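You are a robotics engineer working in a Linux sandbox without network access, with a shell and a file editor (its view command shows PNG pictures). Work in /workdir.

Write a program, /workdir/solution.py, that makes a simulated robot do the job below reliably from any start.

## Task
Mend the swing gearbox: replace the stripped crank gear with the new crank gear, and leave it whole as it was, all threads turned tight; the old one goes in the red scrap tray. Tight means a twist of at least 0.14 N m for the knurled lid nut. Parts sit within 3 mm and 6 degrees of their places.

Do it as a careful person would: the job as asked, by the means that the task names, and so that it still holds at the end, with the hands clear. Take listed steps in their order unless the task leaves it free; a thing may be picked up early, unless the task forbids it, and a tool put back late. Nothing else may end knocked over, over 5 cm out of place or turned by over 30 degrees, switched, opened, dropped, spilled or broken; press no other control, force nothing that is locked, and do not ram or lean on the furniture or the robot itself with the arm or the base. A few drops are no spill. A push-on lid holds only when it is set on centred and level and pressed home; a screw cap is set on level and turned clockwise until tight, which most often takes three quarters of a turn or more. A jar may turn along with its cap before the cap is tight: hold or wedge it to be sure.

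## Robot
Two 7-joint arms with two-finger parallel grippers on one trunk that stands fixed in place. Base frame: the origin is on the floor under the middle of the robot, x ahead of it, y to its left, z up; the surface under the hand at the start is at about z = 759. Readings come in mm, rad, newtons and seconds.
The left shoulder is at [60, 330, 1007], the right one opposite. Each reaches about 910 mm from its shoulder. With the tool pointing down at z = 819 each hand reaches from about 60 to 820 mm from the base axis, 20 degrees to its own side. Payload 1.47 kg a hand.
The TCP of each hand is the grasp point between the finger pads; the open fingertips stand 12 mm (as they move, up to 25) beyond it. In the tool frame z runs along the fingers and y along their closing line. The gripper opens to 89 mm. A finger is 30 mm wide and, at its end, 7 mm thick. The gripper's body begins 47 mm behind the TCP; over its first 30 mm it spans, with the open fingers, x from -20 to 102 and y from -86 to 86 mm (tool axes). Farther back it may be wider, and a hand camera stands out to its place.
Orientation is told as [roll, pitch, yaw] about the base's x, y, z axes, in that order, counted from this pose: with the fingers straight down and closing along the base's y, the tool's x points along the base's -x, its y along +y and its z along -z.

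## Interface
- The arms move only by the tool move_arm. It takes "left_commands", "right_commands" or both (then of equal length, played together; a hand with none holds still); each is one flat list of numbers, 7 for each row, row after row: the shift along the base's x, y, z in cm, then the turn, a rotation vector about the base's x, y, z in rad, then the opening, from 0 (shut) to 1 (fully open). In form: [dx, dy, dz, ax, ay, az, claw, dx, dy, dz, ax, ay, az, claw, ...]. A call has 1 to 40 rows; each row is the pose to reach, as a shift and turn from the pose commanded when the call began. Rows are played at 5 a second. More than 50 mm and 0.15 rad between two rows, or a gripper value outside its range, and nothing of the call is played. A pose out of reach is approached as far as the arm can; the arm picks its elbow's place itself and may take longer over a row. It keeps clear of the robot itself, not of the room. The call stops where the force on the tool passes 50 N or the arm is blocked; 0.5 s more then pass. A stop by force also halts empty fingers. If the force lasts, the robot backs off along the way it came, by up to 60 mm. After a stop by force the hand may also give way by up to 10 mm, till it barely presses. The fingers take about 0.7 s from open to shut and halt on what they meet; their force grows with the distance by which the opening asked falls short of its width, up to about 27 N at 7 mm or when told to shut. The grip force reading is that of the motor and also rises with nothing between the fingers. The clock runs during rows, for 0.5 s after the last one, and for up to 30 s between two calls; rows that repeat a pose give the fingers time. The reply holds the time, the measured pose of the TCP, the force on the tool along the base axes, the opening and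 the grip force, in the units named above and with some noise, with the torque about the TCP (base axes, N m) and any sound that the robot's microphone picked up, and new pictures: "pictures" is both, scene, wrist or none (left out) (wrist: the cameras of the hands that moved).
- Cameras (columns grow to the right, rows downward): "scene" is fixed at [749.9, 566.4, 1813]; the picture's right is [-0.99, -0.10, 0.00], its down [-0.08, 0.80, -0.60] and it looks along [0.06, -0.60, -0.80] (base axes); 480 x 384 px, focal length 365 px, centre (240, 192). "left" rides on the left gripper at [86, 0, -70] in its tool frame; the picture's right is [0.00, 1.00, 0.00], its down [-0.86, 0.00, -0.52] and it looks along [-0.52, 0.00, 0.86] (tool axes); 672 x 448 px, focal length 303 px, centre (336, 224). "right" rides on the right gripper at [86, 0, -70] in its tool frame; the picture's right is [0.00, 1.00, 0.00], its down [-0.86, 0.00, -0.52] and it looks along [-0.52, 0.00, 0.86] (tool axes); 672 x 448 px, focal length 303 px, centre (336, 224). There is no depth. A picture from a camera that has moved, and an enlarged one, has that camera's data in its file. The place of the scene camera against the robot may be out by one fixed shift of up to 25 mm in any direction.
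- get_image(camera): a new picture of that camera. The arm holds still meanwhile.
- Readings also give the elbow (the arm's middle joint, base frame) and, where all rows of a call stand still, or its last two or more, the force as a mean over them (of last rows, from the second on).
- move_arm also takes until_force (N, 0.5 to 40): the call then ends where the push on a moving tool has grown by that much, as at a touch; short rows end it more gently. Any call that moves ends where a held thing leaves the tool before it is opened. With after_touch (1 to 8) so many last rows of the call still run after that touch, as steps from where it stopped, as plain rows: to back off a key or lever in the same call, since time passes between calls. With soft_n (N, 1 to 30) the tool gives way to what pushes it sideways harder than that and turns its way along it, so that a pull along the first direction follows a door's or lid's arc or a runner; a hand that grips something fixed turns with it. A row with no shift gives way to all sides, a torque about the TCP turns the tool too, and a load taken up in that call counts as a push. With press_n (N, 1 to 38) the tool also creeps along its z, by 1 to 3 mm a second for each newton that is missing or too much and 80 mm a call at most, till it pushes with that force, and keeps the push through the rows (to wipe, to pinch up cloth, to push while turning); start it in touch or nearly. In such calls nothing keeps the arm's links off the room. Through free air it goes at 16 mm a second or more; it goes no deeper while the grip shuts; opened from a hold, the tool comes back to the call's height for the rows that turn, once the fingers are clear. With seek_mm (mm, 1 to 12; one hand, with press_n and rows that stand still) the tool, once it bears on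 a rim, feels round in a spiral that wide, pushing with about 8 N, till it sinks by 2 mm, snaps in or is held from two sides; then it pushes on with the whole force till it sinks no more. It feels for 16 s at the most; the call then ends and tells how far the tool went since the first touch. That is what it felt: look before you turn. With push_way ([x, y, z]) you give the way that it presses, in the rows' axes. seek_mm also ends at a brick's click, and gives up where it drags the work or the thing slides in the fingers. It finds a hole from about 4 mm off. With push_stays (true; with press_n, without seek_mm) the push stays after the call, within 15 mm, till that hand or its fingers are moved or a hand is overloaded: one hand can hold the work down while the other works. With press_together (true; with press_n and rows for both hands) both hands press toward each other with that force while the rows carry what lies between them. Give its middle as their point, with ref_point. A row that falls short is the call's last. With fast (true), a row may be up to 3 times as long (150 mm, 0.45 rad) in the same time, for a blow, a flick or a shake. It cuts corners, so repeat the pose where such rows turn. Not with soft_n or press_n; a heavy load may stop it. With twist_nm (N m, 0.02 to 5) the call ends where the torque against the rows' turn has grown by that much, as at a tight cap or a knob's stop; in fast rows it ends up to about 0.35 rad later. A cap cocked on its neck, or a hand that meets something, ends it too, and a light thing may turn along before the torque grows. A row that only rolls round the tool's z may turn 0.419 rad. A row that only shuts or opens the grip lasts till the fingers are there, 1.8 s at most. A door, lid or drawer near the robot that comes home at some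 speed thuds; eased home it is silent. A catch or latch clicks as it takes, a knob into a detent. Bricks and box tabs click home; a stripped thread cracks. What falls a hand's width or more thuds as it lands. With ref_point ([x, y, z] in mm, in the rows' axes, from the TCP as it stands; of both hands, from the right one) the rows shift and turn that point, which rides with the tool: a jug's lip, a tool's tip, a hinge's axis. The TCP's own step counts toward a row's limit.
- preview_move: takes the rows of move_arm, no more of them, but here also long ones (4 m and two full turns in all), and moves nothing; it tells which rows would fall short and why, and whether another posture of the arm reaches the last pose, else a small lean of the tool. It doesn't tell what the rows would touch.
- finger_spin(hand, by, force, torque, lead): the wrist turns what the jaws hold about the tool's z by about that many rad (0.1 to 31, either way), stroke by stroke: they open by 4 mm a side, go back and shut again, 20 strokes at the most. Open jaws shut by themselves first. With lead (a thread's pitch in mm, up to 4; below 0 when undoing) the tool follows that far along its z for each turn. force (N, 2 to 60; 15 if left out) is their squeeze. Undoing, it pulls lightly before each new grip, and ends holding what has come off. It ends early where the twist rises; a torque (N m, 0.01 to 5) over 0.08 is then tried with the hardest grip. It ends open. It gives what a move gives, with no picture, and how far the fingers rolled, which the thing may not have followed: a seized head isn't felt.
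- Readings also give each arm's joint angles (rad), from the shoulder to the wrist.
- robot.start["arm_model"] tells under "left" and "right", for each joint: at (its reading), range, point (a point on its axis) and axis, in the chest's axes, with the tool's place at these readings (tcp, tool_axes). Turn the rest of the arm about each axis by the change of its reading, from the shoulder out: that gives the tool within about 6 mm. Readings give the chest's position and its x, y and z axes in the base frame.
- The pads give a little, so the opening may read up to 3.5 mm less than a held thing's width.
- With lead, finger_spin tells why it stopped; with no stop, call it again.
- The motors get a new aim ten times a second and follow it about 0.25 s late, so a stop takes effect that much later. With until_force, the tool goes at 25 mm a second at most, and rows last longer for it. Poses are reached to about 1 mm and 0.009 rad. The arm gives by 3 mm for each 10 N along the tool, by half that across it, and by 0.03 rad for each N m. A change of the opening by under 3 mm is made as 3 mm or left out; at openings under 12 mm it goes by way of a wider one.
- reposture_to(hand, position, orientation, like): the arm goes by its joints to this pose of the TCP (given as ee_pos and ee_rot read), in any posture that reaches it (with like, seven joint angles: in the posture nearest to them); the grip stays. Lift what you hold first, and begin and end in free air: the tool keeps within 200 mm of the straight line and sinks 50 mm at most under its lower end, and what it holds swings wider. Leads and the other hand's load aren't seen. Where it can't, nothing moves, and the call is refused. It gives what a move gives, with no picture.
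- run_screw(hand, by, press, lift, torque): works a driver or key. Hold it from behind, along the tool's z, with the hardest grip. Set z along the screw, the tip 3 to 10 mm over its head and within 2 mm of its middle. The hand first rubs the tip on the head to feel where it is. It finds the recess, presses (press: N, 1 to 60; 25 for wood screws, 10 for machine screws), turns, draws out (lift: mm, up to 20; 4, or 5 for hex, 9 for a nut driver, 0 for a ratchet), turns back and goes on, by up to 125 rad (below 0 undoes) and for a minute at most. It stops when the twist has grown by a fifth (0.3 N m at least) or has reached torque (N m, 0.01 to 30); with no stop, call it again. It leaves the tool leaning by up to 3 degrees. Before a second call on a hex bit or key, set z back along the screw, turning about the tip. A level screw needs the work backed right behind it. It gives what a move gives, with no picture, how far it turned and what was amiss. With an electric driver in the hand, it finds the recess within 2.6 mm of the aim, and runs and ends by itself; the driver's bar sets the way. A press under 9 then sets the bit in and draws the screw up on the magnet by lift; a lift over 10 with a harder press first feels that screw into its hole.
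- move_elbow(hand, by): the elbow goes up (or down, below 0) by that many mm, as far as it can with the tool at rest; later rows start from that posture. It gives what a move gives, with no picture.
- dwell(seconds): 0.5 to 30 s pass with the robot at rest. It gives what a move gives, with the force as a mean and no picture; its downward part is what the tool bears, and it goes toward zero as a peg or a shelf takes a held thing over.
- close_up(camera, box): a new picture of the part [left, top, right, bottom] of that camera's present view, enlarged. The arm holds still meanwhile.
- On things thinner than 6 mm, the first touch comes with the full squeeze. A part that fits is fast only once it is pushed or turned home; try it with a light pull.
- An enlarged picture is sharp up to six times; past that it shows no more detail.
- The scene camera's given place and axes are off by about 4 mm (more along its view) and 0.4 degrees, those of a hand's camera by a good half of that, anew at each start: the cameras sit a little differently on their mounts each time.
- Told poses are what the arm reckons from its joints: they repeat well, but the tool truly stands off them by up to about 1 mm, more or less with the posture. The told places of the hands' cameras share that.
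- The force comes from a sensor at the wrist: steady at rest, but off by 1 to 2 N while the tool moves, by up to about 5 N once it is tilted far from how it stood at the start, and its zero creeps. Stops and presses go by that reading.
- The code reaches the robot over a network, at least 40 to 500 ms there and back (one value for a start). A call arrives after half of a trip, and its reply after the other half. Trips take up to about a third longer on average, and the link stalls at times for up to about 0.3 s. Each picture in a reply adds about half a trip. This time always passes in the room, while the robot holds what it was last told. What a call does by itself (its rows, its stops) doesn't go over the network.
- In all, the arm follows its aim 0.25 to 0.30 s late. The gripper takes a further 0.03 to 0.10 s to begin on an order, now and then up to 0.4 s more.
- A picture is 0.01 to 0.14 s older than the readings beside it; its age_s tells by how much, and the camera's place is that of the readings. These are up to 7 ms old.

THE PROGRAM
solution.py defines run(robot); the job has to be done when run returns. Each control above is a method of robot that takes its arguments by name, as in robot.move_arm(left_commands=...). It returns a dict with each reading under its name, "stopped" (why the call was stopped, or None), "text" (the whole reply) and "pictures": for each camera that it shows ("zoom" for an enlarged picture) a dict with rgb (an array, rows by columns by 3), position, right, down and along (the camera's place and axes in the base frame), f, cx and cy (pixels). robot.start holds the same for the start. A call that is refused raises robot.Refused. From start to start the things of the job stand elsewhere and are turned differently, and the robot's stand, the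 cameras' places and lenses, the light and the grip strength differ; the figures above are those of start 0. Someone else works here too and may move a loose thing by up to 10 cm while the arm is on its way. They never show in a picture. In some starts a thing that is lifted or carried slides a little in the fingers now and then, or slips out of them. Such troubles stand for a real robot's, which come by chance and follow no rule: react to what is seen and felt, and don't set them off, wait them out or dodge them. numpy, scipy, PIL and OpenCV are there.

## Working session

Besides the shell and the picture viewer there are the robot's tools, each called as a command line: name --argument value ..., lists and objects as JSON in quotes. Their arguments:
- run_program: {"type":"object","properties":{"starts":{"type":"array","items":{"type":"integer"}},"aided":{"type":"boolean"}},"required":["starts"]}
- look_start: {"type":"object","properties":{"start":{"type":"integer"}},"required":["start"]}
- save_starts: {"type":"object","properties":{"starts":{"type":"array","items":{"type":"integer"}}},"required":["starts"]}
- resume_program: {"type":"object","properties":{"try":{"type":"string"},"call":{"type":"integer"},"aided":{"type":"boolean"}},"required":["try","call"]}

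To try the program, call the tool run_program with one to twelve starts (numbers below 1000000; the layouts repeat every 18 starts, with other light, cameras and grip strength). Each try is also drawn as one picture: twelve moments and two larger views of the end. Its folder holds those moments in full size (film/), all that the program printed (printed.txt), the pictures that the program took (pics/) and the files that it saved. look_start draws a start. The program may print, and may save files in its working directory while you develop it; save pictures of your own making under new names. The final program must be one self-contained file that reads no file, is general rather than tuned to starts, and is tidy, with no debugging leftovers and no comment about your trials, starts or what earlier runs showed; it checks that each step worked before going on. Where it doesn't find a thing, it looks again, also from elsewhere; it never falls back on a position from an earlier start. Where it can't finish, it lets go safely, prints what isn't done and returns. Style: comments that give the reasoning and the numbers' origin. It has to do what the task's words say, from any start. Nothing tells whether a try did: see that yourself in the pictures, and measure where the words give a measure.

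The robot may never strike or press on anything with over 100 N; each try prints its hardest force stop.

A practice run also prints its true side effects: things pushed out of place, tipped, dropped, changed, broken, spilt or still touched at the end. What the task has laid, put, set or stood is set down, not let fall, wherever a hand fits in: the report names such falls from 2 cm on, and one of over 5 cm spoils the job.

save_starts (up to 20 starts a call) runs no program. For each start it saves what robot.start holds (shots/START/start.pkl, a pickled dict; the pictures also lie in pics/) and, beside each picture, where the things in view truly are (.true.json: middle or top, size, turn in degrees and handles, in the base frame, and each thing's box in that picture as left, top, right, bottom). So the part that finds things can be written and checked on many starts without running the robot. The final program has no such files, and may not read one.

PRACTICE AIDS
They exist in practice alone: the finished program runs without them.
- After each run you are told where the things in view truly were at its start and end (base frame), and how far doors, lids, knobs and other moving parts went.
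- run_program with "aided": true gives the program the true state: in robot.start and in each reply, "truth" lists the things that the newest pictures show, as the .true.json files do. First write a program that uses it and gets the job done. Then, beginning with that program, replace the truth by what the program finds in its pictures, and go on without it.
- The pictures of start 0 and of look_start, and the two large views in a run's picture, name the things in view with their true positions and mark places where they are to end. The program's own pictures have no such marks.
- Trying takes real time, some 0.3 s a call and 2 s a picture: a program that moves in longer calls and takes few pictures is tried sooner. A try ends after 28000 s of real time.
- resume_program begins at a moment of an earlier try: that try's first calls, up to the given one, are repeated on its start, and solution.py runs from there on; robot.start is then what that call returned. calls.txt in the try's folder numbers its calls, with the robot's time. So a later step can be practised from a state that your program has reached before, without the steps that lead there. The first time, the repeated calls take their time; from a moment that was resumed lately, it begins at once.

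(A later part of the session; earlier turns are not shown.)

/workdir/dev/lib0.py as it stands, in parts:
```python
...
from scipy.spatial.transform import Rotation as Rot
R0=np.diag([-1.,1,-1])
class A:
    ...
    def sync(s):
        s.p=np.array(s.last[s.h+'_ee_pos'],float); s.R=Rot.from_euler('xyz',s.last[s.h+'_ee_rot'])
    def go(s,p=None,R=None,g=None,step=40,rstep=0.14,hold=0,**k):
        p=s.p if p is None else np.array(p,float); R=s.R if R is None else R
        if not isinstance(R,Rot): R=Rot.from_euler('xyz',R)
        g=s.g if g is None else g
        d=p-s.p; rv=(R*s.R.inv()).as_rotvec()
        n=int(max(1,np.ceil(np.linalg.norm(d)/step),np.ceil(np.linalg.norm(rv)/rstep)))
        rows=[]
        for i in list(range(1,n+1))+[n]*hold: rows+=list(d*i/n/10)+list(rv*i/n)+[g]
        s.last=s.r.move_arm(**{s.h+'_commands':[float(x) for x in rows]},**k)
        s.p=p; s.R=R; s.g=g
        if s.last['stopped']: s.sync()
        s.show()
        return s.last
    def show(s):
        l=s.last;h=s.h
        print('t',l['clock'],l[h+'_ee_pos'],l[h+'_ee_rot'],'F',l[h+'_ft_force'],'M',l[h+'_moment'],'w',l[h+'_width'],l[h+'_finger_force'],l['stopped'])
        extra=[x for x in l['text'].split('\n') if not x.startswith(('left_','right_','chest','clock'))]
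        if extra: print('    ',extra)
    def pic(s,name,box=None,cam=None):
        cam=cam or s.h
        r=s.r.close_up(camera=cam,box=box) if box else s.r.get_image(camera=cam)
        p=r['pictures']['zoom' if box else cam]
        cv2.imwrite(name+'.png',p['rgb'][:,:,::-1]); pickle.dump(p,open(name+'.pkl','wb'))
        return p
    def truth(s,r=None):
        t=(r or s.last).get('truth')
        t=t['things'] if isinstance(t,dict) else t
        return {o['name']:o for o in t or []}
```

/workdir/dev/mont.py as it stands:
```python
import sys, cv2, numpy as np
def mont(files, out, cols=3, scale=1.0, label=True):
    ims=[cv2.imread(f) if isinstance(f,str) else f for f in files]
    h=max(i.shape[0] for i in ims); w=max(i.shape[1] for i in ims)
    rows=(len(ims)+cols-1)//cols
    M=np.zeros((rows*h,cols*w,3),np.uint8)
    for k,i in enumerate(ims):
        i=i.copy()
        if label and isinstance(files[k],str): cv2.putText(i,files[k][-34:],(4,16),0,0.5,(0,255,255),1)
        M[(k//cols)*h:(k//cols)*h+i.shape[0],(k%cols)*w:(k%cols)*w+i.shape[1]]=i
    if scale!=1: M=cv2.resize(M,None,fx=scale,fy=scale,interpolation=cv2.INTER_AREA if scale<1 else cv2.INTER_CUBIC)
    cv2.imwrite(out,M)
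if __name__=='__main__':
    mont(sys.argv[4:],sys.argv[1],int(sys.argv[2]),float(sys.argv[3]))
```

View /workdir/v/a.png

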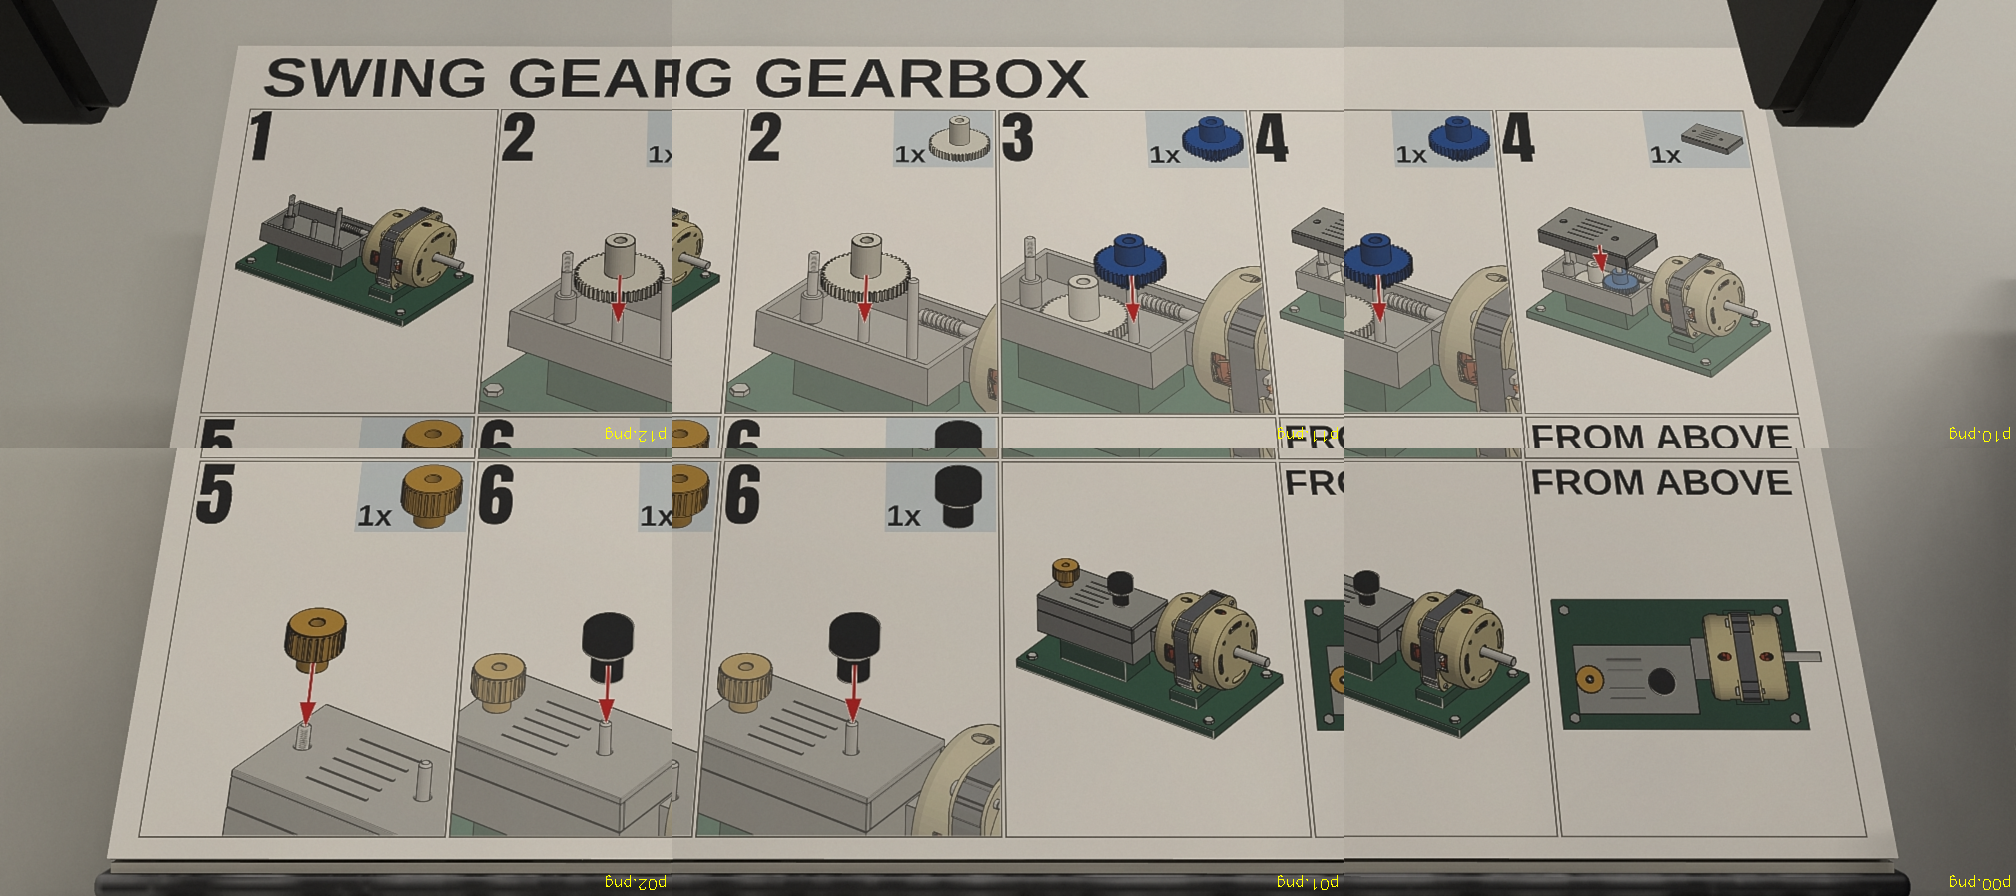

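```bash
cd /workdir; cat > dev/e1.py <<'E'
def run(robot):
    a=A(robot)
    a.go([560,160,900],[0,0,np.pi/2])
    for w in [88.7,66,56,40,30,22,12,0]:
        a.go([590,190,795],g=w/88.7,hold=4)
        a.go([590,190,765],step=2,until_force=3)
        a.go(hold=3)
        a.sync()
    a.go([590,190,900],g=0.5)
    a.go([608,-63,920])
    a.pic('k0')
    a.go([608,-63,868],g=0.45)
    a.pic('k1')
    a.go(g=0,hold=5)
    a.pic('k2')
    for i in range(10):
        a.go(a.p+[0,0,2.0],hold=1)
    a.go(a.p+[0,0,30])
    a.pic('k3')
    print(a.truth(robot.get_image(camera='left')))
E
cat dev/lib0.py dev/e1.py > solution.py
```

```text
(no output)
```

run_program --starts '[0]' --aided true

```text
start 0: the program ran to its end; ended at 66 s after 45 calls; force stops 0; side effects: swing knob is still touched; picture: runs/005_start0/film.png
truly, at the start (base frame, mm): new crank gear middle [647.0, 138.0, 772.0], turned 40.0 degrees; gearbox lid middle [610.0, -42.0, 823.0], turned -90.0 degrees; knurled lid nut middle [610.0, -5.0, 841.0], turned -90.0 degrees; swing knob middle [608.0, -63.0, 847.0], turned -90.0 degrees; swing scrap top [505.0, 47.0, 763.0], turned -92.0 degrees; red scrap tray middle [505.0, 47.0, 771.0], turned -92.0 degrees
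truly, at the end (base frame, mm): new crank gear middle [647.0, 138.0, 772.0], turned 40.0 degrees; gearbox lid middle [610.0, -42.0, 823.0], turned -90.0 degrees; knurled lid nut middle [610.0, -5.0, 841.0], turned -90.0 degrees; swing knob middle [608.0, -63.0, 898.0], turned -90.0 degrees; swing scrap top [505.0, 47.0, 763.0], turned -92.0 degrees; red scrap tray middle [505.0, 47.0, 771.0], turned -92.0 degrees; bare end shield middle [980.0, -50.0, 771.0], turned -90.0 degrees; bare end shield middle [980.0, 60.0, 771.0], turned -70.0 degrees; press ram middle [1015.0, -215.0, 923.0], slid to -0.0 (shut 0.0, open 44.0); new ball bearing middle [970.0, 150.0, 762.0], turned -90.0 degrees
truly, parts that move: press ram slides from 0 (shut) to 44 (open) mm: -0 at the start, -0 to -0 on the way, -0 at the end
a turn about the tool's z of: [2.269, -4.363]"]
t 60.4 [607.9, -62.5, 880.0] [0.002, 0.0, 1.569] F [0.1, 0.0, 0.2] M [-0.01, 0.02, 0.0] w 22.0 27.4 None
     ["left joints allow a turn about the tool's z of: [2.269, -4.363]"]
t 61.4 [608.0, -62.6, 882.2] [0.002, 0.0, 1.569] F [0.2, 0.4, 0.2] M [-0.07, 0.03, 0.0] w 22.0 27.3 None
     ["left joints allow a turn about the tool's z of: [2.269, -4.363]"]
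t 62.4 [607.9, -62.5, 884.1] [0.0, 0.0, 1.569] F [0.1, 0.3, 0.0] M [-0.04, 0.01, 0.0] w 22.0 26.6 None
     ["left joints allow a turn about the tool's z of: [2.269, -4.363]"]
t 63.4 [608.0, -62.6, 886.0] [0.0, 0.0, 1.569] F [0.2, 0.3, 0.1] M [-0.05, 0.02, -0.01] w 22.0 27.4 None
     ["left joints allow a turn about the tool's z of: [2.269, -4.363]"]
t 64.5 [607.7, -62.5, 888.4] [0.0, 0.0, 1.569] F [0.2, 0.2, 0.0] M [-0.04, 0.03, -0.01] w 22.0 27.2 None
     ["left joints allow a turn about the tool's z of: [2.269, -4.363]"]
t 65.4 [608.4, -63.4, 918.6] [0.0, 0.0, 1.569] F [0.3, 0.2, 0.9] M [-0.03, 0.04, -0.01] w 22.0 26.5 None
     ["left joints allow a turn about the tool's z of: [2.269, -4.363]"]
{'new crank gear': {'name': 'new crank gear', 'centre': [647.0, 138.0, 772.0], 'size': [38.0, 38.0, 26.0], 'yaw': 40.0, 'tilt': 0, 'foot_top_z': [759.0, 785.0]}, 'gearbox lid': {'name': 'gearbox lid', 'centre': [610.0, -42.0, 823.0], 'size': [96.0, 56.0, 16.0], 'yaw': -90.0, 'tilt': 0, 'foot_top_z': [815.0, 831.0]}, 'knurled lid nut': {'name': 'knurled lid nut', 'centre': [610.0, -5.0, 841.0], 'size': [21.0, 21.0, 20.0], 'yaw': -90.0, 'tilt': 0, 'foot_top_z': [831.0, 851.0]}, 'swing knob': {'name': 'swing knob', 'centre': [608.0, -63.0, 898.0], 'size': [22.0, 22.0, 28.0], 'yaw': -90.0, 'tilt': 1, 'foot_top_z': [883.0, 912.0]}, 'swing scrap': {'name': 'swing scrap', 'top': [505.0, 47.0, 763.0], 'size': [104.0, 84.0], 'yaw': -92.0}, 'red scrap tray': {'name': 'red scrap tray', 'centre': [505.0, 47.0, 771.0], 'size': [110.0, 90.0, 25.0], 'yaw': -92.0, 'tilt': 0, 'foot_top_z': [759.0, 784.0]}, 'bare end shield': {'name': 'bare end shield', 'centre': [980.0, 60.0, 771.0], 'size': [71.0, 71.0, 24.0], 'yaw': -70.0, 'tilt': 0, 'foot_top_z': [759.0, 783.0]}, 'press ram': {'name': 'press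 ram', 'centre': [1015.0, -215.0, 923.0], 'moves': 'slides', 'axis': [0.0, 0.0, -1.0], 'now': -0.0, 'shut_open': [0.0, 44.0]}, 'new ball bearing': {'name': 'new ball bearing', 'centre': [970.0, 150.0, 762.0], 'size': [22.0, 22.0, 7.0], 'yaw': -90.0, 'tilt': 0, 'foot_top_z': [759.0, 766.0]}}
```

```bash
cd /workdir/runs/005_start0; grep -v "joints allow" printed.txt | cut -c1-1500; python3 ../../dev/mont.py ../../v/a.png 2 1 k?.png
```

```text
t 3.2 [560.0, 160.5, 899.4] [-0.003, -0.003, 1.57] F [-0.1, 0.3, -0.2] M [-0.04, 0.0, 0.0] w 88.7 0.0 None
t 5.2 [590.0, 190.4, 794.8] [0.0, 0.002, 1.569] F [0.1, 0.1, 0.0] M [-0.02, 0.01, 0.0] w 88.7 0.1 None
t 8.5 [590.2, 190.1, 771.3] [0.0, 0.002, 1.569] F [0.2, 0.1, 0.5] M [0.0, -0.02, 0.0] w 88.7 0.2 stopped in row 14 (left hand): the force on the tool changed by as much as was asked; the commanded pose now lies on the row's line, as far along as the tool got
t 9.9 [590.1, 190.1, 771.3] [0.0, 0.002, 1.569] F [-0.2, 0.0, 0.3] M [0.0, -0.01, 0.0] w 88.7 0.4 None
t 11.6 [589.7, 190.3, 794.9] [0.002, 0.002, 1.569] F [0.2, -0.1, 0.0] M [0.01, 0.03, 0.0] w 66.4 0.1 None
t 14.3 [589.9, 189.8, 778.8] [0.002, 0.002, 1.569] F [-0.2, -0.1, 0.7] M [0.03, -0.02, 0.01] w 66.4 0.0 stopped in row 11 (left hand): the force on the tool changed by as much as was asked; the commanded pose now lies on the row's line, as far along as the tool got
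t 15.8 [590.0, 189.8, 778.8] [0.002, 0.002, 1.569] F [-0.2, 0.2, 0.6] M [0.01, -0.01, 0.02] w 66.4 0.1 None
t 17.4 [589.3, 190.1, 795.1] [0.002, 0.002, 1.569] F [0.1, 0.0, -0.1] M [0.01, 0.02, 0.0] w 56.3 0.2 None
t 19.8 [590.1, 190.4, 781.0] [0.002, 0.0, 1.569] F [-0.3, -0.1, 0.9] M [0.03, -0.03, 0.01] w 56.0 0.0 stopped in row 9 (left hand): the force on the tool changed by as much as was asked; the commanded pose now lies on the row's line, as far along as the tool got
t 21.2 [590.1, 190.4, 781.0] [0.002, 0.002, 1.569] F [-0.3, 0.0, 0.7] M [0.04, -0.02, 0.02] w 56.0 0.1 None
t 22.9 [589.6, 189.8, 794.8] [0.002, 0.002, 1.569] F [0.1, 0.1, -0.1] M [-0.01, 0.02, 0.0] w 40.0 0.1 None
t 25.0 [589.8, 190.3, 783.1] [0.002, 0.0, 1.569] F [-0.1, -0.1, 0.9] M [0.01, 0.02, 0.0] w 40.0 0.0 stopped in row 8 (left hand): the force on the tool changed by as much as was asked; the commanded pose now lies on the row's line, as far along as the tool got
t 26.4 [589.9, 190.4, 783.1] [0.002, 0.0, 1.569] F [0.0, -0.1, 0.5] M [0.02, 0.02, 0.01] w 40.0 0.0 None
t 28.0 [589.5, 189.8, 795.2] [0.002, 0.0, 1.569] F [0.1, 0.1, 0.0] M [-0.02, 0.02, -0.01] w 29.9 0.1 None
t 30.1 [590.0, 190.1, 784.1] [0.002, 0.0, 1.569] F [0.1, 0.1, 0.8] M [-0.02, 0.01, 0.01] w 29.9 0.1 stopped in row 8 (left hand): the force on the tool changed by as much as was asked; the commanded pose now lies on the row's line, as far along as the tool got
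t 31.6 [590.0, 190.2, 784.1] [0.002, 0.0, 1.569] F [0.0, 0.1, 0.5] M [-0.02, 0.02, 0.0] w 29.9 0.1 None
t 33.2 [589.6, 189.6, 794.6] [0.002, 0.0, 1.569] F [0.0, 0.0, 0.0] M [-0.01, 0.0, -0.01] w 22.0 0.0 None
t 35.2 [589.7, 189.6, 784.3] [0.002, 0.0, 1.569] F [0.3, 0.0, 0.7] M [0.0, 0.04, 0.0] w 22.0 0.1 stopped in row 7 (left hand): the force on the tool changed by as much as was asked; the commanded pose now lies on the row's line, as far along as the tool got
t 36.6 [589.7, 189.6, 784.3] [0.002, 0.0, 1.569] F [0.1, -0.1, 0.5] M [0.0, 0.03, 0.0] w 22.0 0.0 None
t 38.2 [590.4, 189.8, 795.0] [0.002, 0.0, 1.569] F [0.0, 0.2, 0.1] M [-0.03, 0.0, 0.0] w 11.9 0.0 None
t 40.4 [589.8, 189.6, 784.3] [0.002, 0.0, 1.569] F [0.1, 0.2, 1.0] M [-0.03, 0.02, 0.0] w 11.9 0.1 stopped in row 8 (left hand): the force on the tool changed by as much as was asked; the commanded pose now lies on the row's line, as far along as the tool got
t 41.8 [589.8, 189.7, 784.3] [0.002, 0.0, 1.569] F [0.1, 0.2, 0.5] M [-0.03, 0.03, 0.0] w 11.9 0.0 None
t 43.4 [590.0, 189.6, 794.5] [0.002, 0.0, 1.569] F [0.1, 0.2, 0.2] M [-0.03, 0.03, 0.0] w 0.0 20.7 None
t 45.6 [590.4, 189.7, 783.3] [0.002, 0.0, 1.569] F [0.2, 0.2, 0.9] M [-0.03, 0.05, 0.0] w 0.0 21.2 stopped in row 8 (left hand): the force on the tool changed by as much as was asked; the commanded pose now lies on the row's line, as far along as the tool got
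t 47.0 [590.4, 189.8, 783.3] [0.002, 0.0, 1.569] F [0.3, 0.2, 0.6] M [-0.04, 0.06, 0.0] w 0.0 20.9 None
t 48.2 [589.7, 189.9, 899.6] [0.0, 0.0, 1.569] F [0.3, 0.2, -0.1] M [-0.03, 0.05, 0.0] w 44.7 0.1 None
t 50.3 [608.1, -63.2, 920.0] [0.002, -0.002, 1.571] F [0.2, 0.1, -0.2] M [-0.02, 0.02, 0.01] w 44.7 0.1 None
t 51.6 [607.2, -62.8, 868.2] [0.002, 0.0, 1.569] F [0.1, 0.3, 0.0] M [-0.05, 0.0, 0.01] w 39.7 0.0 None
t 53.9 [607.9, -62.6, 867.8] [0.002, 0.0, 1.569] F [2.0, -0.2, 0.1] M [-0.04, 0.05, 0.0] w 22.0 27.2 None
t 55.1 [607.9, -62.6, 867.9] [0.002, 0.0, 1.569] F [1.8, -0.6, -3.9] M [-0.05, 0.01, 0.0] w 22.0 26.9 None
t 56.3 [608.1, -62.8, 872.3] [0.0, 0.0, 1.569] F [0.2, 0.2, 0.3] M [-0.04, 0.02, 0.0] w 22.0 27.1 None
t 57.3 [607.8, -62.7, 874.0] [0.0, 0.0, 1.569] F [0.2, 0.4, 0.2] M [-0.07, 0.02, 0.0] w 22.0 26.6 None
t 58.3 [608.0, -62.7, 876.0] [0.002, 0.0, 1.569] F [0.2, 0.3, 0.1] M [-0.06, 0.03, 0.0] w 22.0 27.3 None
t 59.3 [608.0, -62.5, 877.8] [0.002, 0.0, 1.569] F [0.2, 0.2, 0.0] M [-0.03, 0.02, 0.0] w 22.0 27.1 None
t 60.4 [607.9, -62.5, 880.0] [0.002, 0.0, 1.569] F [0.1, 0.0, 0.2] M [-0.01, 0.02, 0.0] w 22.0 27.4 None
t 61.4 [608.0, -62.6, 882.2] [0.002, 0.0, 1.569] F [0.2, 0.4, 0.2] M [-0.07, 0.03, 0.0] w 22.0 27.3 None
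t 62.4 [607.9, -62.5, 884.1] [0.0, 0.0, 1.569] F [0.1, 0.3, 0.0] M [-0.04, 0.01, 0.0] w 22.0 26.6 None
t 63.4 [608.0, -62.6, 886.0] [0.0, 0.0, 1.569] F [0.2, 0.3, 0.1] M [-0.05, 0.02, -0.01] w 22.0 27.4 None
t 64.5 [607.7, -62.5, 888.4] [0.0, 0.0, 1.569] F [0.2, 0.2, 0.0] M [-0.04, 0.03, -0.01] w 22.0 27.2 None
t 65.4 [608.4, -63.4, 918.6] [0.0, 0.0, 1.569] F [0.3, 0.2, 0.9] M [-0.03, 0.04, -0.01] w 22.0 26.5 None
{'new crank gear': {'name': 'new crank gear', 'centre': [647.0, 138.0, 772.0], 'size': [38.0, 38.0, 26.0], 'yaw': 40.0, 'tilt': 0, 'foot_top_z': [759.0, 785.0]}, 'gearbox lid': {'name': 'gearbox lid', 'centre': [610.0, -42.0, 823.0], 'size': [96.0, 56.0, 16.0], 'yaw': -90.0, 'tilt': 0, 'foot_top_z': [815.0, 831.0]}, 'knurled lid nut': {'name': 'knurled lid nut', 'centre': [610.0, -5.0, 841.0], 'size': [21.0, 21.0, 20.0], 'yaw': -90.0, 'tilt': 0, 'foot_top_z': [831.0, 851.0]}, 'swing knob': {'name': 'swing knob', 'centre': [608.0, -63.0, 898.0], 'size': [22.0, 22.0, 28.0], 'yaw': -90.0, 'tilt': 1, 'foot_top_z': [883.0, 912.0]}, 'swing scrap': {'name': 'swing scrap', 'top': [505.0, 47.0, 763.0], 'size': [104.0, 84.0], 'yaw': -92.0}, 'red scrap tray': {'name': 'red scrap tray', 'centre': [505.0, 47.0, 771.0], 'size': [110.0, 90.0, 25.0], 'yaw': -92.0, 'tilt': 0, 'foot_top_z': [759.0, 784.0]}, 'bare end shield': {'name': 'bare end shield', 'centre': [980.0, 60.0, 771.0], 'size': [71.0, 71.0, 24.0], 'yaw': -70.0, 'tilt': 0, 'foot_top_z': [759.0, 783.0]}, 'press ram': {'name': 'press ram', 'centre': [1015.0, -215.0, 923.0], 'moves': 'slides', 'axis': [0.0, 0.0, -1.0], 'now': -0.0, 'shut_open': [0.0, 44.0]}, 'new ball bearing': {'name': 'new ball bearing', 'centre': [970.0, 150.0, 762.0], 'size': [22.0, 22.0, 7.0], 'yaw': -90.0, 'tilt': 0, 'foot_top_z': [759.0, 766.0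]}}
```

View /workdir/v/a.png

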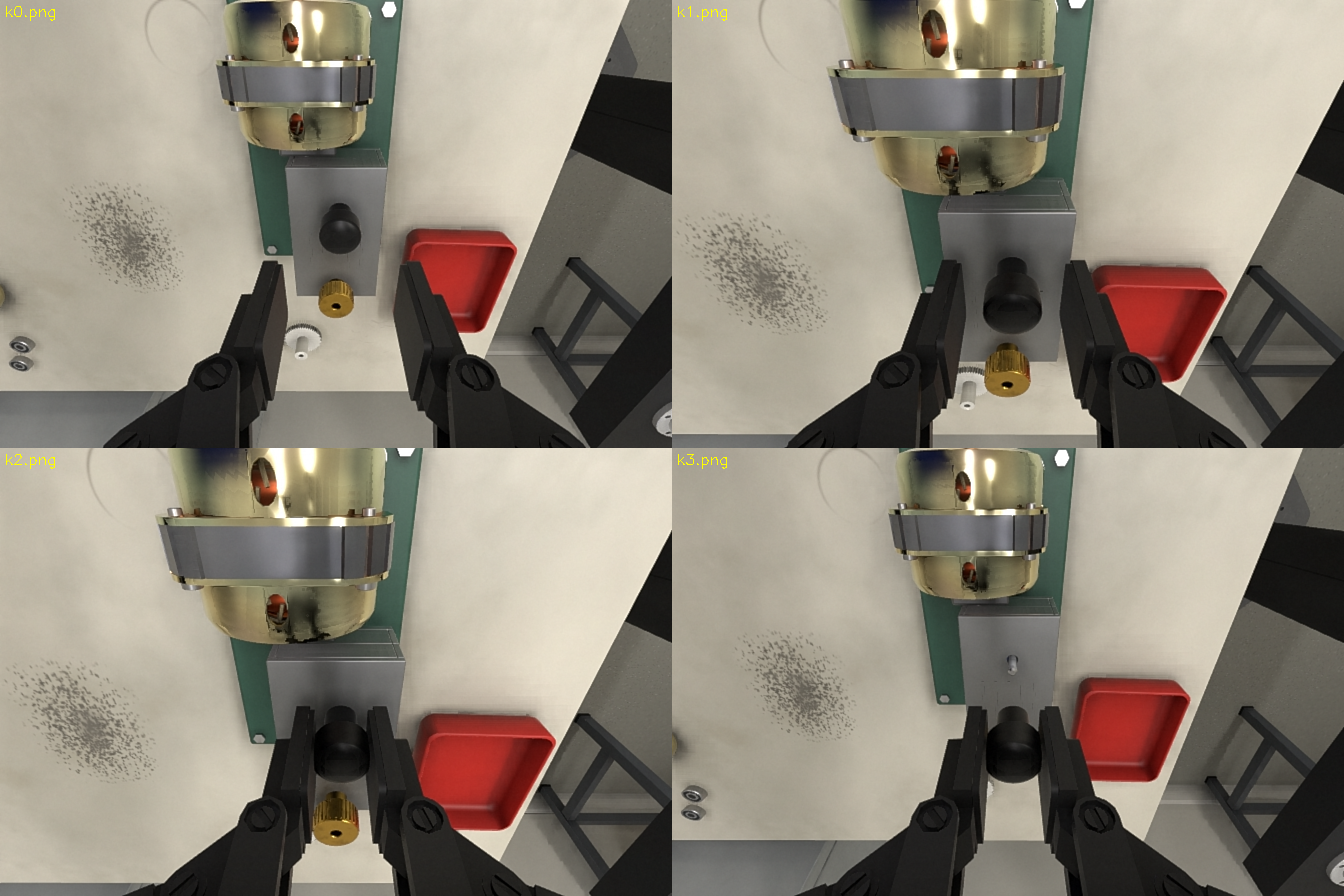

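```bash
cd /workdir; python3 - <<'E'
s=open('dev/lib0.py').read()
s=s.replace("print('t',l['clock']","log('t',l['clock']").replace("if extra: print('    ',extra)","if extra: log('    ',extra)").replace("if not x.startswith(('left_','right_','chest','clock'))","if not x.startswith(('left_','right_','chest','clock','left joints','right joints'))")
s=s.replace("R0=np.diag","def log(*a):\n    with open('log.txt','a') as f: print(*a,file=f)\nR0=np.diag")
s=s.replace("l[h+'_finger_force'],l['stopped'])","l[h+'_finger_force'],(l['stopped'] or '')[:60])")
s+='''    def tr(s,*names):
        t=s.truth(s.r.get_image(camera=s.h))
        for n,o in t.items():
            if any(k in n for k in names): log('   T',n,o.get('centre'),o.get('size'),o.get('yaw'),o.get('tilt'),o.get('foot_top_z'))
    def spin(s,**k):
        s.last=s.r.finger_spin(hand=s.h,**k); s.sync(); s.g=s.last[s.h+'_width']/88.7; s.show(); log(s.last['stopped'])
'''
open('dev/lib0.py','w').write(s)
E
cat > dev/e1.py <<'E'
def run(robot):
    a=A(robot)
    Y=[0,0,np.pi/2]
    a.go([608,-63,920],Y,g=0.45)
    a.go([608,-63,868],g=0.45)
    a.go(g=0,hold=5)
    a.go(a.p+[0,0,30],step=5)
    a.go([720,20,898])
    a.go([720,20,800])
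    a.go([720,20,785],step=2,until_force=3)
    a.go(g=0.4,hold=2)
    a.go([720,20,900])
    a.tr('knob')
    a.go([610,-5,900])
    a.pic('n0',[236,160,436,294])
    a.go([610,-5,863],hold=1)
    a.pic('n1',[236,210,436,344])
    a.spin(by=-20,lead=-1.0,force=30)
    a.pic('n2',[236,210,436,344])
    a.tr('nut')
E
cat dev/lib0.py dev/e1.py > solution.py
```

```text
(no output)
```

run_program --starts '[0]' --aided true

```text
start 0: the program ran to its end; ended at 36 s after 17 calls; force stops 0; side effects: swing nut is still touched; picture: runs/006_start0/film.png
truly, at the start (base frame, mm): new crank gear middle [647.0, 138.0, 772.0], turned 40.0 degrees; gearbox lid middle [610.0, -42.0, 823.0], turned -90.0 degrees; knurled lid nut middle [610.0, -5.0, 841.0], turned -90.0 degrees; swing knob middle [608.0, -63.0, 847.0], turned -90.0 degrees; swing scrap top [505.0, 47.0, 763.0], turned -92.0 degrees; red scrap tray middle [505.0, 47.0, 771.0], turned -92.0 degrees
truly, at the end (base frame, mm): new crank gear middle [647.0, 138.0, 772.0], turned 40.0 degrees; gearbox lid middle [610.0, -42.0, 823.0], turned -90.0 degrees; knurled lid nut middle [610.0, -5.0, 841.0], turned -90.0 degrees; swing knob middle [687.0, -4.0, 773.0], turned -90.0 degrees; swing scrap top [505.0, 47.0, 763.0], turned -92.0 degrees; red scrap tray middle [505.0, 47.0, 771.0], turned -92.0 degrees; bare end shield middle [980.0, -50.0, 771.0], turned -90.0 degrees; bare end shield middle [980.0, 60.0, 771.0], turned -70.0 degrees; new ball bearing middle [970.0, 150.0, 762.0], turned -90.0 degrees; new ball bearing middle [990.0, 185.0, 762.0], turned -90.0 degrees
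truly, parts that move: press ram slides from 0 (shut) to 44 (open) mm: -0 at the start, -0 to -0 on the way, -0 at the end; press lever turns from 0 (shut) to 115 (open) degrees: -0 at the start, -0 to -0 on the way, -0 at the end
```

```bash
cd /workdir/runs/006_start0; cat log.txt | cut -c1-400; python3 ../../dev/mont.py ../../v/a.png 3 0.8 n?.png
```

```text
t 3.0 [608.8, -62.7, 920.8] [0.0, -0.005, 1.574] F [0.0, 0.1, 0.4] M [-0.02, 0.0, -0.01] w 40.3 0.0 
t 4.0 [608.1, -62.8, 867.9] [0.0, -0.004, 1.571] F [0.1, 0.2, 0.3] M [-0.04, 0.02, 0.0] w 40.3 0.0 
t 6.3 [607.8, -62.9, 867.4] [0.002, -0.004, 1.571] F [0.5, -0.3, 0.4] M [-0.01, 0.03, 0.01] w 22.0 26.7 
t 8.1 [607.6, -62.8, 897.9] [0.0, -0.004, 1.571] F [0.0, 0.2, -0.3] M [-0.02, 0.0, 0.0] w 22.0 27.0 
     ['heard: pop']
t 9.5 [686.9, -3.2, 897.4] [-0.002, -0.002, 1.571] F [0.0, 0.0, -0.2] M [0.0, -0.01, 0.0] w 22.0 27.0 
     ['left hand out of reach, approached as far as the arm can: row 3 (row 3: the arm is stretched; short by 6.0 mm and 0.0 rad)']
t 10.9 [686.8, -4.1, 799.5] [-0.002, 0.0, 1.571] F [-0.2, -0.1, -0.7] M [0.0, -0.03, 0.01] w 22.0 27.0 
t 12.5 [686.8, -4.0, 796.1] [0.0, 0.0, 1.571] F [0.3, 0.1, 0.7] M [0.0, 0.04, 0.01] w 22.0 26.9 stopped in row 5 (left hand): the force on the tool changed 
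     ["stopped in row 5 (left hand): the force on the tool changed by as much as was asked; the commanded pose now lies on the row's line, as far along as the tool got"]
t 13.9 [688.0, -3.5, 797.4] [0.002, 0.0, 1.573] F [5.4, -1.5, 0.4] M [0.02, 0.22, 0.07] w 33.9 0.2 
t 15.1 [703.6, 10.4, 854.1] [-0.002, 0.002, 1.571] F [0.1, 0.0, 0.1] M [0.01, 0.02, 0.0] w 35.1 0.0 
     ['left hand out of reach, approached as far as the arm can: row 2 (row 2: the arm is stretched; short by 13.0 mm and 0.0 rad)']
   T swing knob [687.0, -4.0, 773.0] [22.0, 22.0, 28.0] -90.0 0 [759.0, 787.0]
t 16.7 [603.6, -10.4, 857.6] [-0.024, 0.004, 1.578] F [20.9, -1.2, -0.2] M [0.02, -0.14, -0.09] w 41.5 10.7 
t 18.3 [607.1, -11.9, 855.1] [-0.079, 0.007, 1.581] F [-0.6, 1.0, 3.3] M [-0.02, -0.01, -0.01] w 38.0 0.7 stopped in row 2 (left hand): the held thing left the tool; 
     ['stopped in row 2 (left hand): the held thing left the tool; the commanded pose is now the measured one']
t 35.4 [608.0, -0.6, 875.6] [-0.078, -0.002, 1.34] F [-0.1, 0.5, 0.6] M [-0.04, 0.03, -0.01] w 0.0 22.1 the grip shut on nothing
     ['fingers rolled: -0.698', 'strokes: 1', 'stopped: the grip shut on nothing']
the grip shut on nothing
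   T knurled lid nut [610.0, -5.0, 841.0] [21.0, 21.0, 20.0] -90.0 0 [831.0, 851.0]
```

View /workdir/v/a.png

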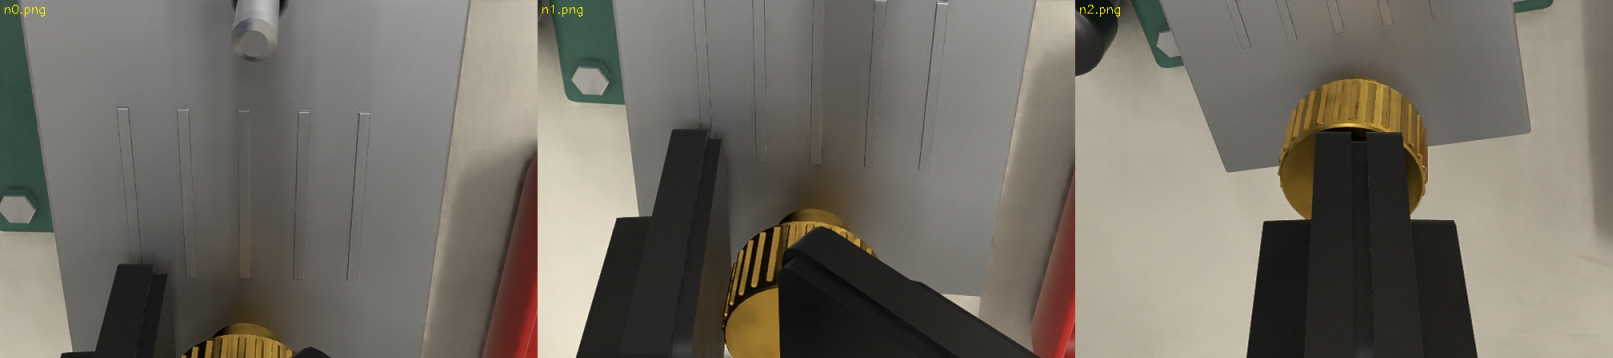

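```bash
cd /workdir; sed -i "s/if s.last\['stopped'\]: s.sync()/if s.last['stopped'] or 'out of reach' in s.last['text']: s.sync()/" dev/lib0.py
cat > dev/e1.py <<'E'
def run(robot):
    a=A(robot)
    Y=[0,0,np.pi/2]
    a.go([608,-63,920],Y,g=0.45)
    a.go([608,-63,868],g=0.45)
    a.go(g=0,hold=5)
    a.go(a.p+[0,0,30],step=5)
    a.go([680,70,898])
    a.go([680,70,800])
    a.go([680,70,785],step=2,until_force=3)
    a.go(g=0.4,hold=2)
    a.go([680,70,900])
    a.tr('knob')
    a.go([610,-5,900])
    a.pic('n0',[236,160,436,294])
    a.go([610,-5,863],hold=1)
    a.pic('n1',[236,210,436,344])
    a.spin(by=-20,lead=-1.0,force=30)
    a.pic('n2',[236,210,436,344])
    a.tr('nut')
E
cat dev/lib0.py dev/e1.py > solution.py
```

```text
(no output)
```

run_program --starts '[0]' --aided true

```text
start 0: the program ran to its end; ended at 87 s after 17 calls; force stops 0; side effects: none; picture: runs/007_start0/film.png
truly, at the start (base frame, mm): new crank gear middle [647.0, 138.0, 772.0], turned 40.0 degrees; gearbox lid middle [610.0, -42.0, 823.0], turned -90.0 degrees; knurled lid nut middle [610.0, -5.0, 841.0], turned -90.0 degrees; swing knob middle [608.0, -63.0, 847.0], turned -90.0 degrees; swing scrap top [505.0, 47.0, 763.0], turned -92.0 degrees; red scrap tray middle [505.0, 47.0, 771.0], turned -92.0 degrees
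truly, at the end (base frame, mm): new crank gear middle [647.0, 138.0, 772.0], turned 40.0 degrees; gearbox lid middle [610.0, -42.0, 823.0], turned -90.0 degrees; knurled lid nut middle [610.0, -5.0, 843.0], turned 150.0 degrees; swing knob middle [681.0, 70.0, 773.0], turned -90.0 degrees; swing scrap top [505.0, 47.0, 763.0], turned -92.0 degrees; red scrap tray middle [505.0, 47.0, 771.0], turned -92.0 degrees; bare end shield middle [980.0, -50.0, 771.0], turned -90.0 degrees; bare end shield middle [980.0, 60.0, 771.0], turned -70.0 degrees; new ball bearing middle [970.0, 150.0, 762.0], turned -90.0 degrees; new ball bearing middle [990.0, 185.0, 762.0], turned -90.0 degrees
truly, parts that move: press ram slides from 0 (shut) to 44 (open) mm: -0 at the start, -0 to -0 on the way, -0 at the end
```

```bash
cd /workdir/runs/007_start0; tail -n +9 log.txt | cut -c1-400; python3 ../../dev/mont.py ../../v/a.png 3 0.8 n?.png
```

```text
     ["stopped in row 7 (left hand): the force on the tool changed by as much as was asked; the commanded pose now lies on the row's line, as far along as the tool got"]
t 16.5 [679.5, 69.5, 792.0] [0.0, 0.003, 1.573] F [0.1, 0.1, 0.0] M [-0.02, 0.01, 0.0] w 35.1 0.0 
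t 17.8 [678.8, 70.3, 898.7] [0.0, 0.002, 1.573] F [-0.2, -0.2, -0.4] M [0.02, -0.03, 0.0] w 35.1 0.1 
   T swing knob [681.0, 70.0, 773.0] [22.0, 22.0, 28.0] -90.0 0 [759.0, 787.0]
t 19.1 [610.2, -2.2, 899.6] [-0.004, 0.002, 1.576] F [0.6, 0.6, 0.7] M [-0.05, 0.06, 0.01] w 35.1 0.1 
t 20.3 [609.1, -4.2, 861.8] [0.0, 0.002, 1.573] F [0.2, 0.0, 0.2] M [0.0, 0.03, 0.01] w 35.1 0.0 
t 86.5 [609.9, -5.3, 864.7] [-0.009, -0.007, -0.523] F [0.3, 0.3, 0.2] M [-0.05, 0.04, -0.01] w 32.5 0.1 
     ['fingers rolled: -16.755', 'strokes: 6']
None
   T knurled lid nut [610.0, -5.0, 843.0] [21.0, 21.0, 20.0] 150.0 0 [833.0, 853.0]
```

View /workdir/v/a.png

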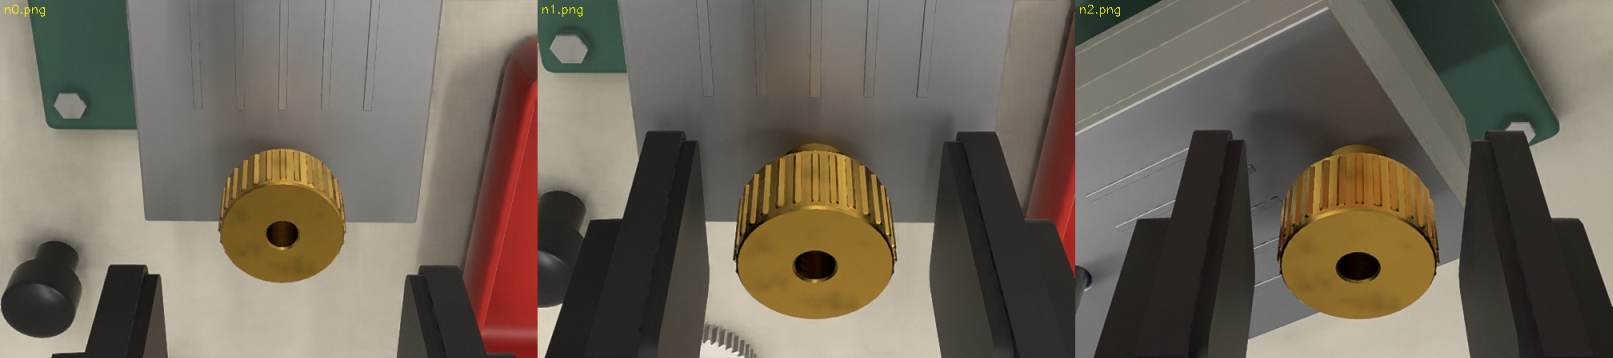

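```bash
cd /workdir; cat > dev/e1.py <<'E'
def run(robot):
    a=A(robot)
    Y=[0,0,np.pi/2]
    for i in range(6):
        a.spin(by=-20,lead=-0.8,force=30)
        a.tr('nut')
        if a.last['left_finger_force']>5: break
    a.pic('n2',[236,210,436,344])
    a.go(a.p+[0,0,25],g=0,step=5)
    a.pic('n3',[236,210,436,344])
    a.tr('nut')
E
cat dev/lib0.py dev/e1.py > solution.py
```

```text
(no output)
```

resume_program --try "007_start0" --call 17 --aided true

```text
start 0: the program ran to its end; ended at 134 s after 6 calls; force stops 0; side effects: swing nut is still touched; picture: runs/008_start0/film.png
truly, at the start (base frame, mm): new crank gear middle [647.0, 138.0, 772.0], turned 40.0 degrees; gearbox lid middle [610.0, -42.0, 823.0], turned -90.0 degrees; knurled lid nut middle [610.0, -5.0, 841.0], turned -90.0 degrees; swing knob middle [608.0, -63.0, 847.0], turned -90.0 degrees; swing scrap top [505.0, 47.0, 763.0], turned -92.0 degrees; red scrap tray middle [505.0, 47.0, 771.0], turned -92.0 degrees
truly, at the end (base frame, mm): new crank gear middle [647.0, 138.0, 772.0], turned 40.0 degrees; gearbox lid middle [610.0, -42.0, 823.0], turned -90.0 degrees; knurled lid nut middle [610.0, -4.0, 874.0], turned -41.0 degrees; swing knob middle [681.0, 70.0, 773.0], turned -90.0 degrees; swing scrap top [505.0, 47.0, 763.0], turned -92.0 degrees; red scrap tray middle [505.0, 47.0, 771.0], turned -92.0 degrees; bare end shield middle [980.0, -50.0, 771.0], turned -90.0 degrees; bare end shield middle [980.0, 60.0, 771.0], turned -70.0 degrees; new ball bearing middle [970.0, 150.0, 762.0], turned -90.0 degrees; new ball bearing middle [990.0, 185.0, 762.0], turned -90.0 degrees
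truly, parts that move: press ram slides from 0 (shut) to 44 (open) mm: -0 at the start, -0 to -0 on the way, -0 at the end
```

```bash
cd /workdir/runs/008*; pwd; cat log.txt | cut -c1-400; cat calls.txt | tail -12; python3 ../../dev/mont.py ../../v/a.png 3 0.8 n?.png
```

```text
/workdir/runs/008_start0
t 131.5 [609.6, -4.9, 871.9] [-0.002, -0.014, -0.7] F [0.4, 0.2, -0.3] M [-0.04, 0.05, 0.0] w 21.2 27.0 it has come off its thread and is still held
     ['fingers rolled: -9.25', 'strokes: 4', 'stopped: it has come off its thread and is still held']
it has come off its thread and is still held
   T knurled lid nut [610.0, -5.0, 850.0] [21.0, 21.0, 20.0] -41.0 1 [839.0, 860.0]
t 133.4 [609.8, -4.5, 896.7] [-0.002, -0.012, -0.7] F [0.3, 0.2, -0.3] M [-0.04, 0.05, 0.0] w 21.2 26.8 
   T knurled lid nut [610.0, -4.0, 874.0] [21.0, 21.0, 20.0] -41.0 1 [864.0, 885.0]
12 19.2 s close_up
13 20.3 s move_arm
14 20.3 s close_up
15 86.5 s finger_spin
16 86.6 s close_up
17 86.8 s get_image
18 131.5 s finger_spin
19 131.6 s get_image
20 131.7 s close_up
21 133.4 s move_arm
22 133.5 s close_up
23 133.6 s get_image
```

View /workdir/v/a.png

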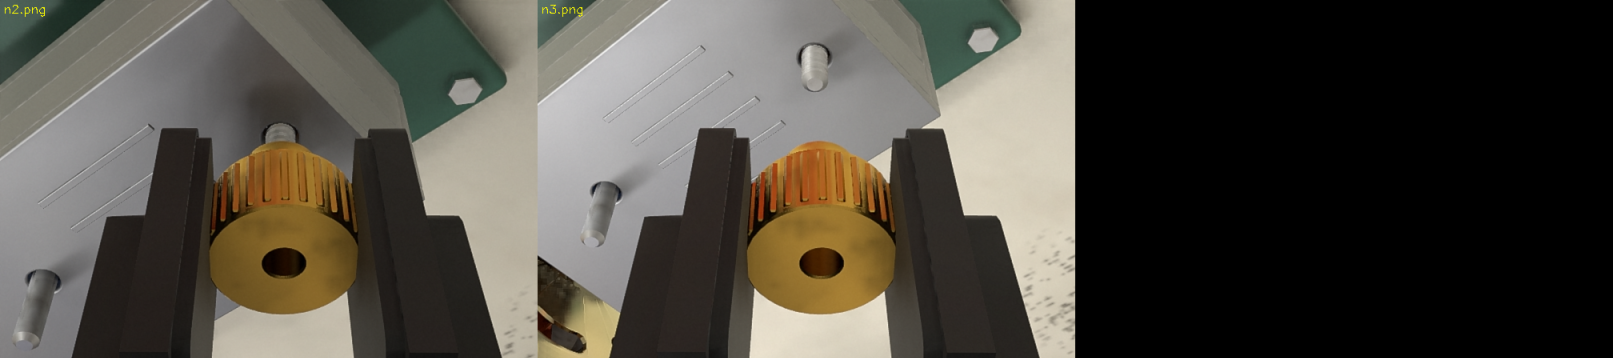

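```bash
cd /workdir; cat > dev/e1.py <<'E'
def run(robot):
    a=A(robot); a.g=0
    Y=[0,0,np.pi/2]
    a.go([610,-5,910],Y)
    a.go([600,100,910])
    a.go([600,100,800])
    a.go([600,100,780],step=2,until_force=3)
    a.go(g=0.4,hold=2)
    a.go([600,100,900])
    a.tr('nut')
    a.go([610,-42,900],g=0.85)
    a.pic('l0',[186,120,486,320])
    a.go([610,-42,839],hold=1)
    a.pic('l1')
    a.go(g=0,hold=5)
    a.pic('l2')
    a.go(a.p+[0,0,40],step=5)
    a.pic('l3')
    a.go([610,-42,900])
    a.go([510,170,900])
    a.go([510,170,800])
    a.go([510,170,770],step=2,until_force=3)
    a.go(g=0.8,hold=2)
    a.go([510,170,900],g=0.8)
    a.tr('lid')
    a.go([610,-20,890],[0,0,np.pi/2],g=1)
    a.pic('o0',[186,100,486,300])
    a.tr('gear','wheel')
    a.go([610,-42,860],[0,0,0],g=1)
    a.pic('o1',[186,140,486,340])
    a.go([690,-42,860],[0,-0.54,0],g=1)
    a.pic('o2',[126,60,546,340])
    a.tr('gear','wheel')
E
cat dev/lib0.py dev/e1.py > solution.py
```

```text
(no output)
```

resume_program --try "008_start0" --call 23 --aided true

```text
start 0: the program ran to its end; ended at 162 s after 30 calls; force stops 0; side effects: none; picture: runs/009_start0/film.png
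truly, at the start (base frame, mm): new crank gear middle [647.0, 138.0, 772.0], turned 40.0 degrees; gearbox lid middle [610.0, -42.0, 823.0], turned -90.0 degrees; knurled lid nut middle [610.0, -5.0, 841.0], turned -90.0 degrees; swing knob middle [608.0, -63.0, 847.0], turned -90.0 degrees; swing scrap top [505.0, 47.0, 763.0], turned -92.0 degrees; red scrap tray middle [505.0, 47.0, 771.0], turned -92.0 degrees
truly, at the end (base frame, mm): new crank gear middle [647.0, 138.0, 772.0], turned 40.0 degrees; gearbox lid middle [610.0, -42.0, 823.0], turned -90.0 degrees; knurled lid nut middle [601.0, 102.0, 769.0], turned -5.0 degrees; swing knob middle [681.0, 70.0, 773.0], turned -90.0 degrees; swing scrap top [505.0, 47.0, 763.0], turned -92.0 degrees; red scrap tray middle [505.0, 47.0, 771.0], turned -92.0 degrees; new ball bearing middle [970.0, 150.0, 762.0], turned -90.0 degrees
```

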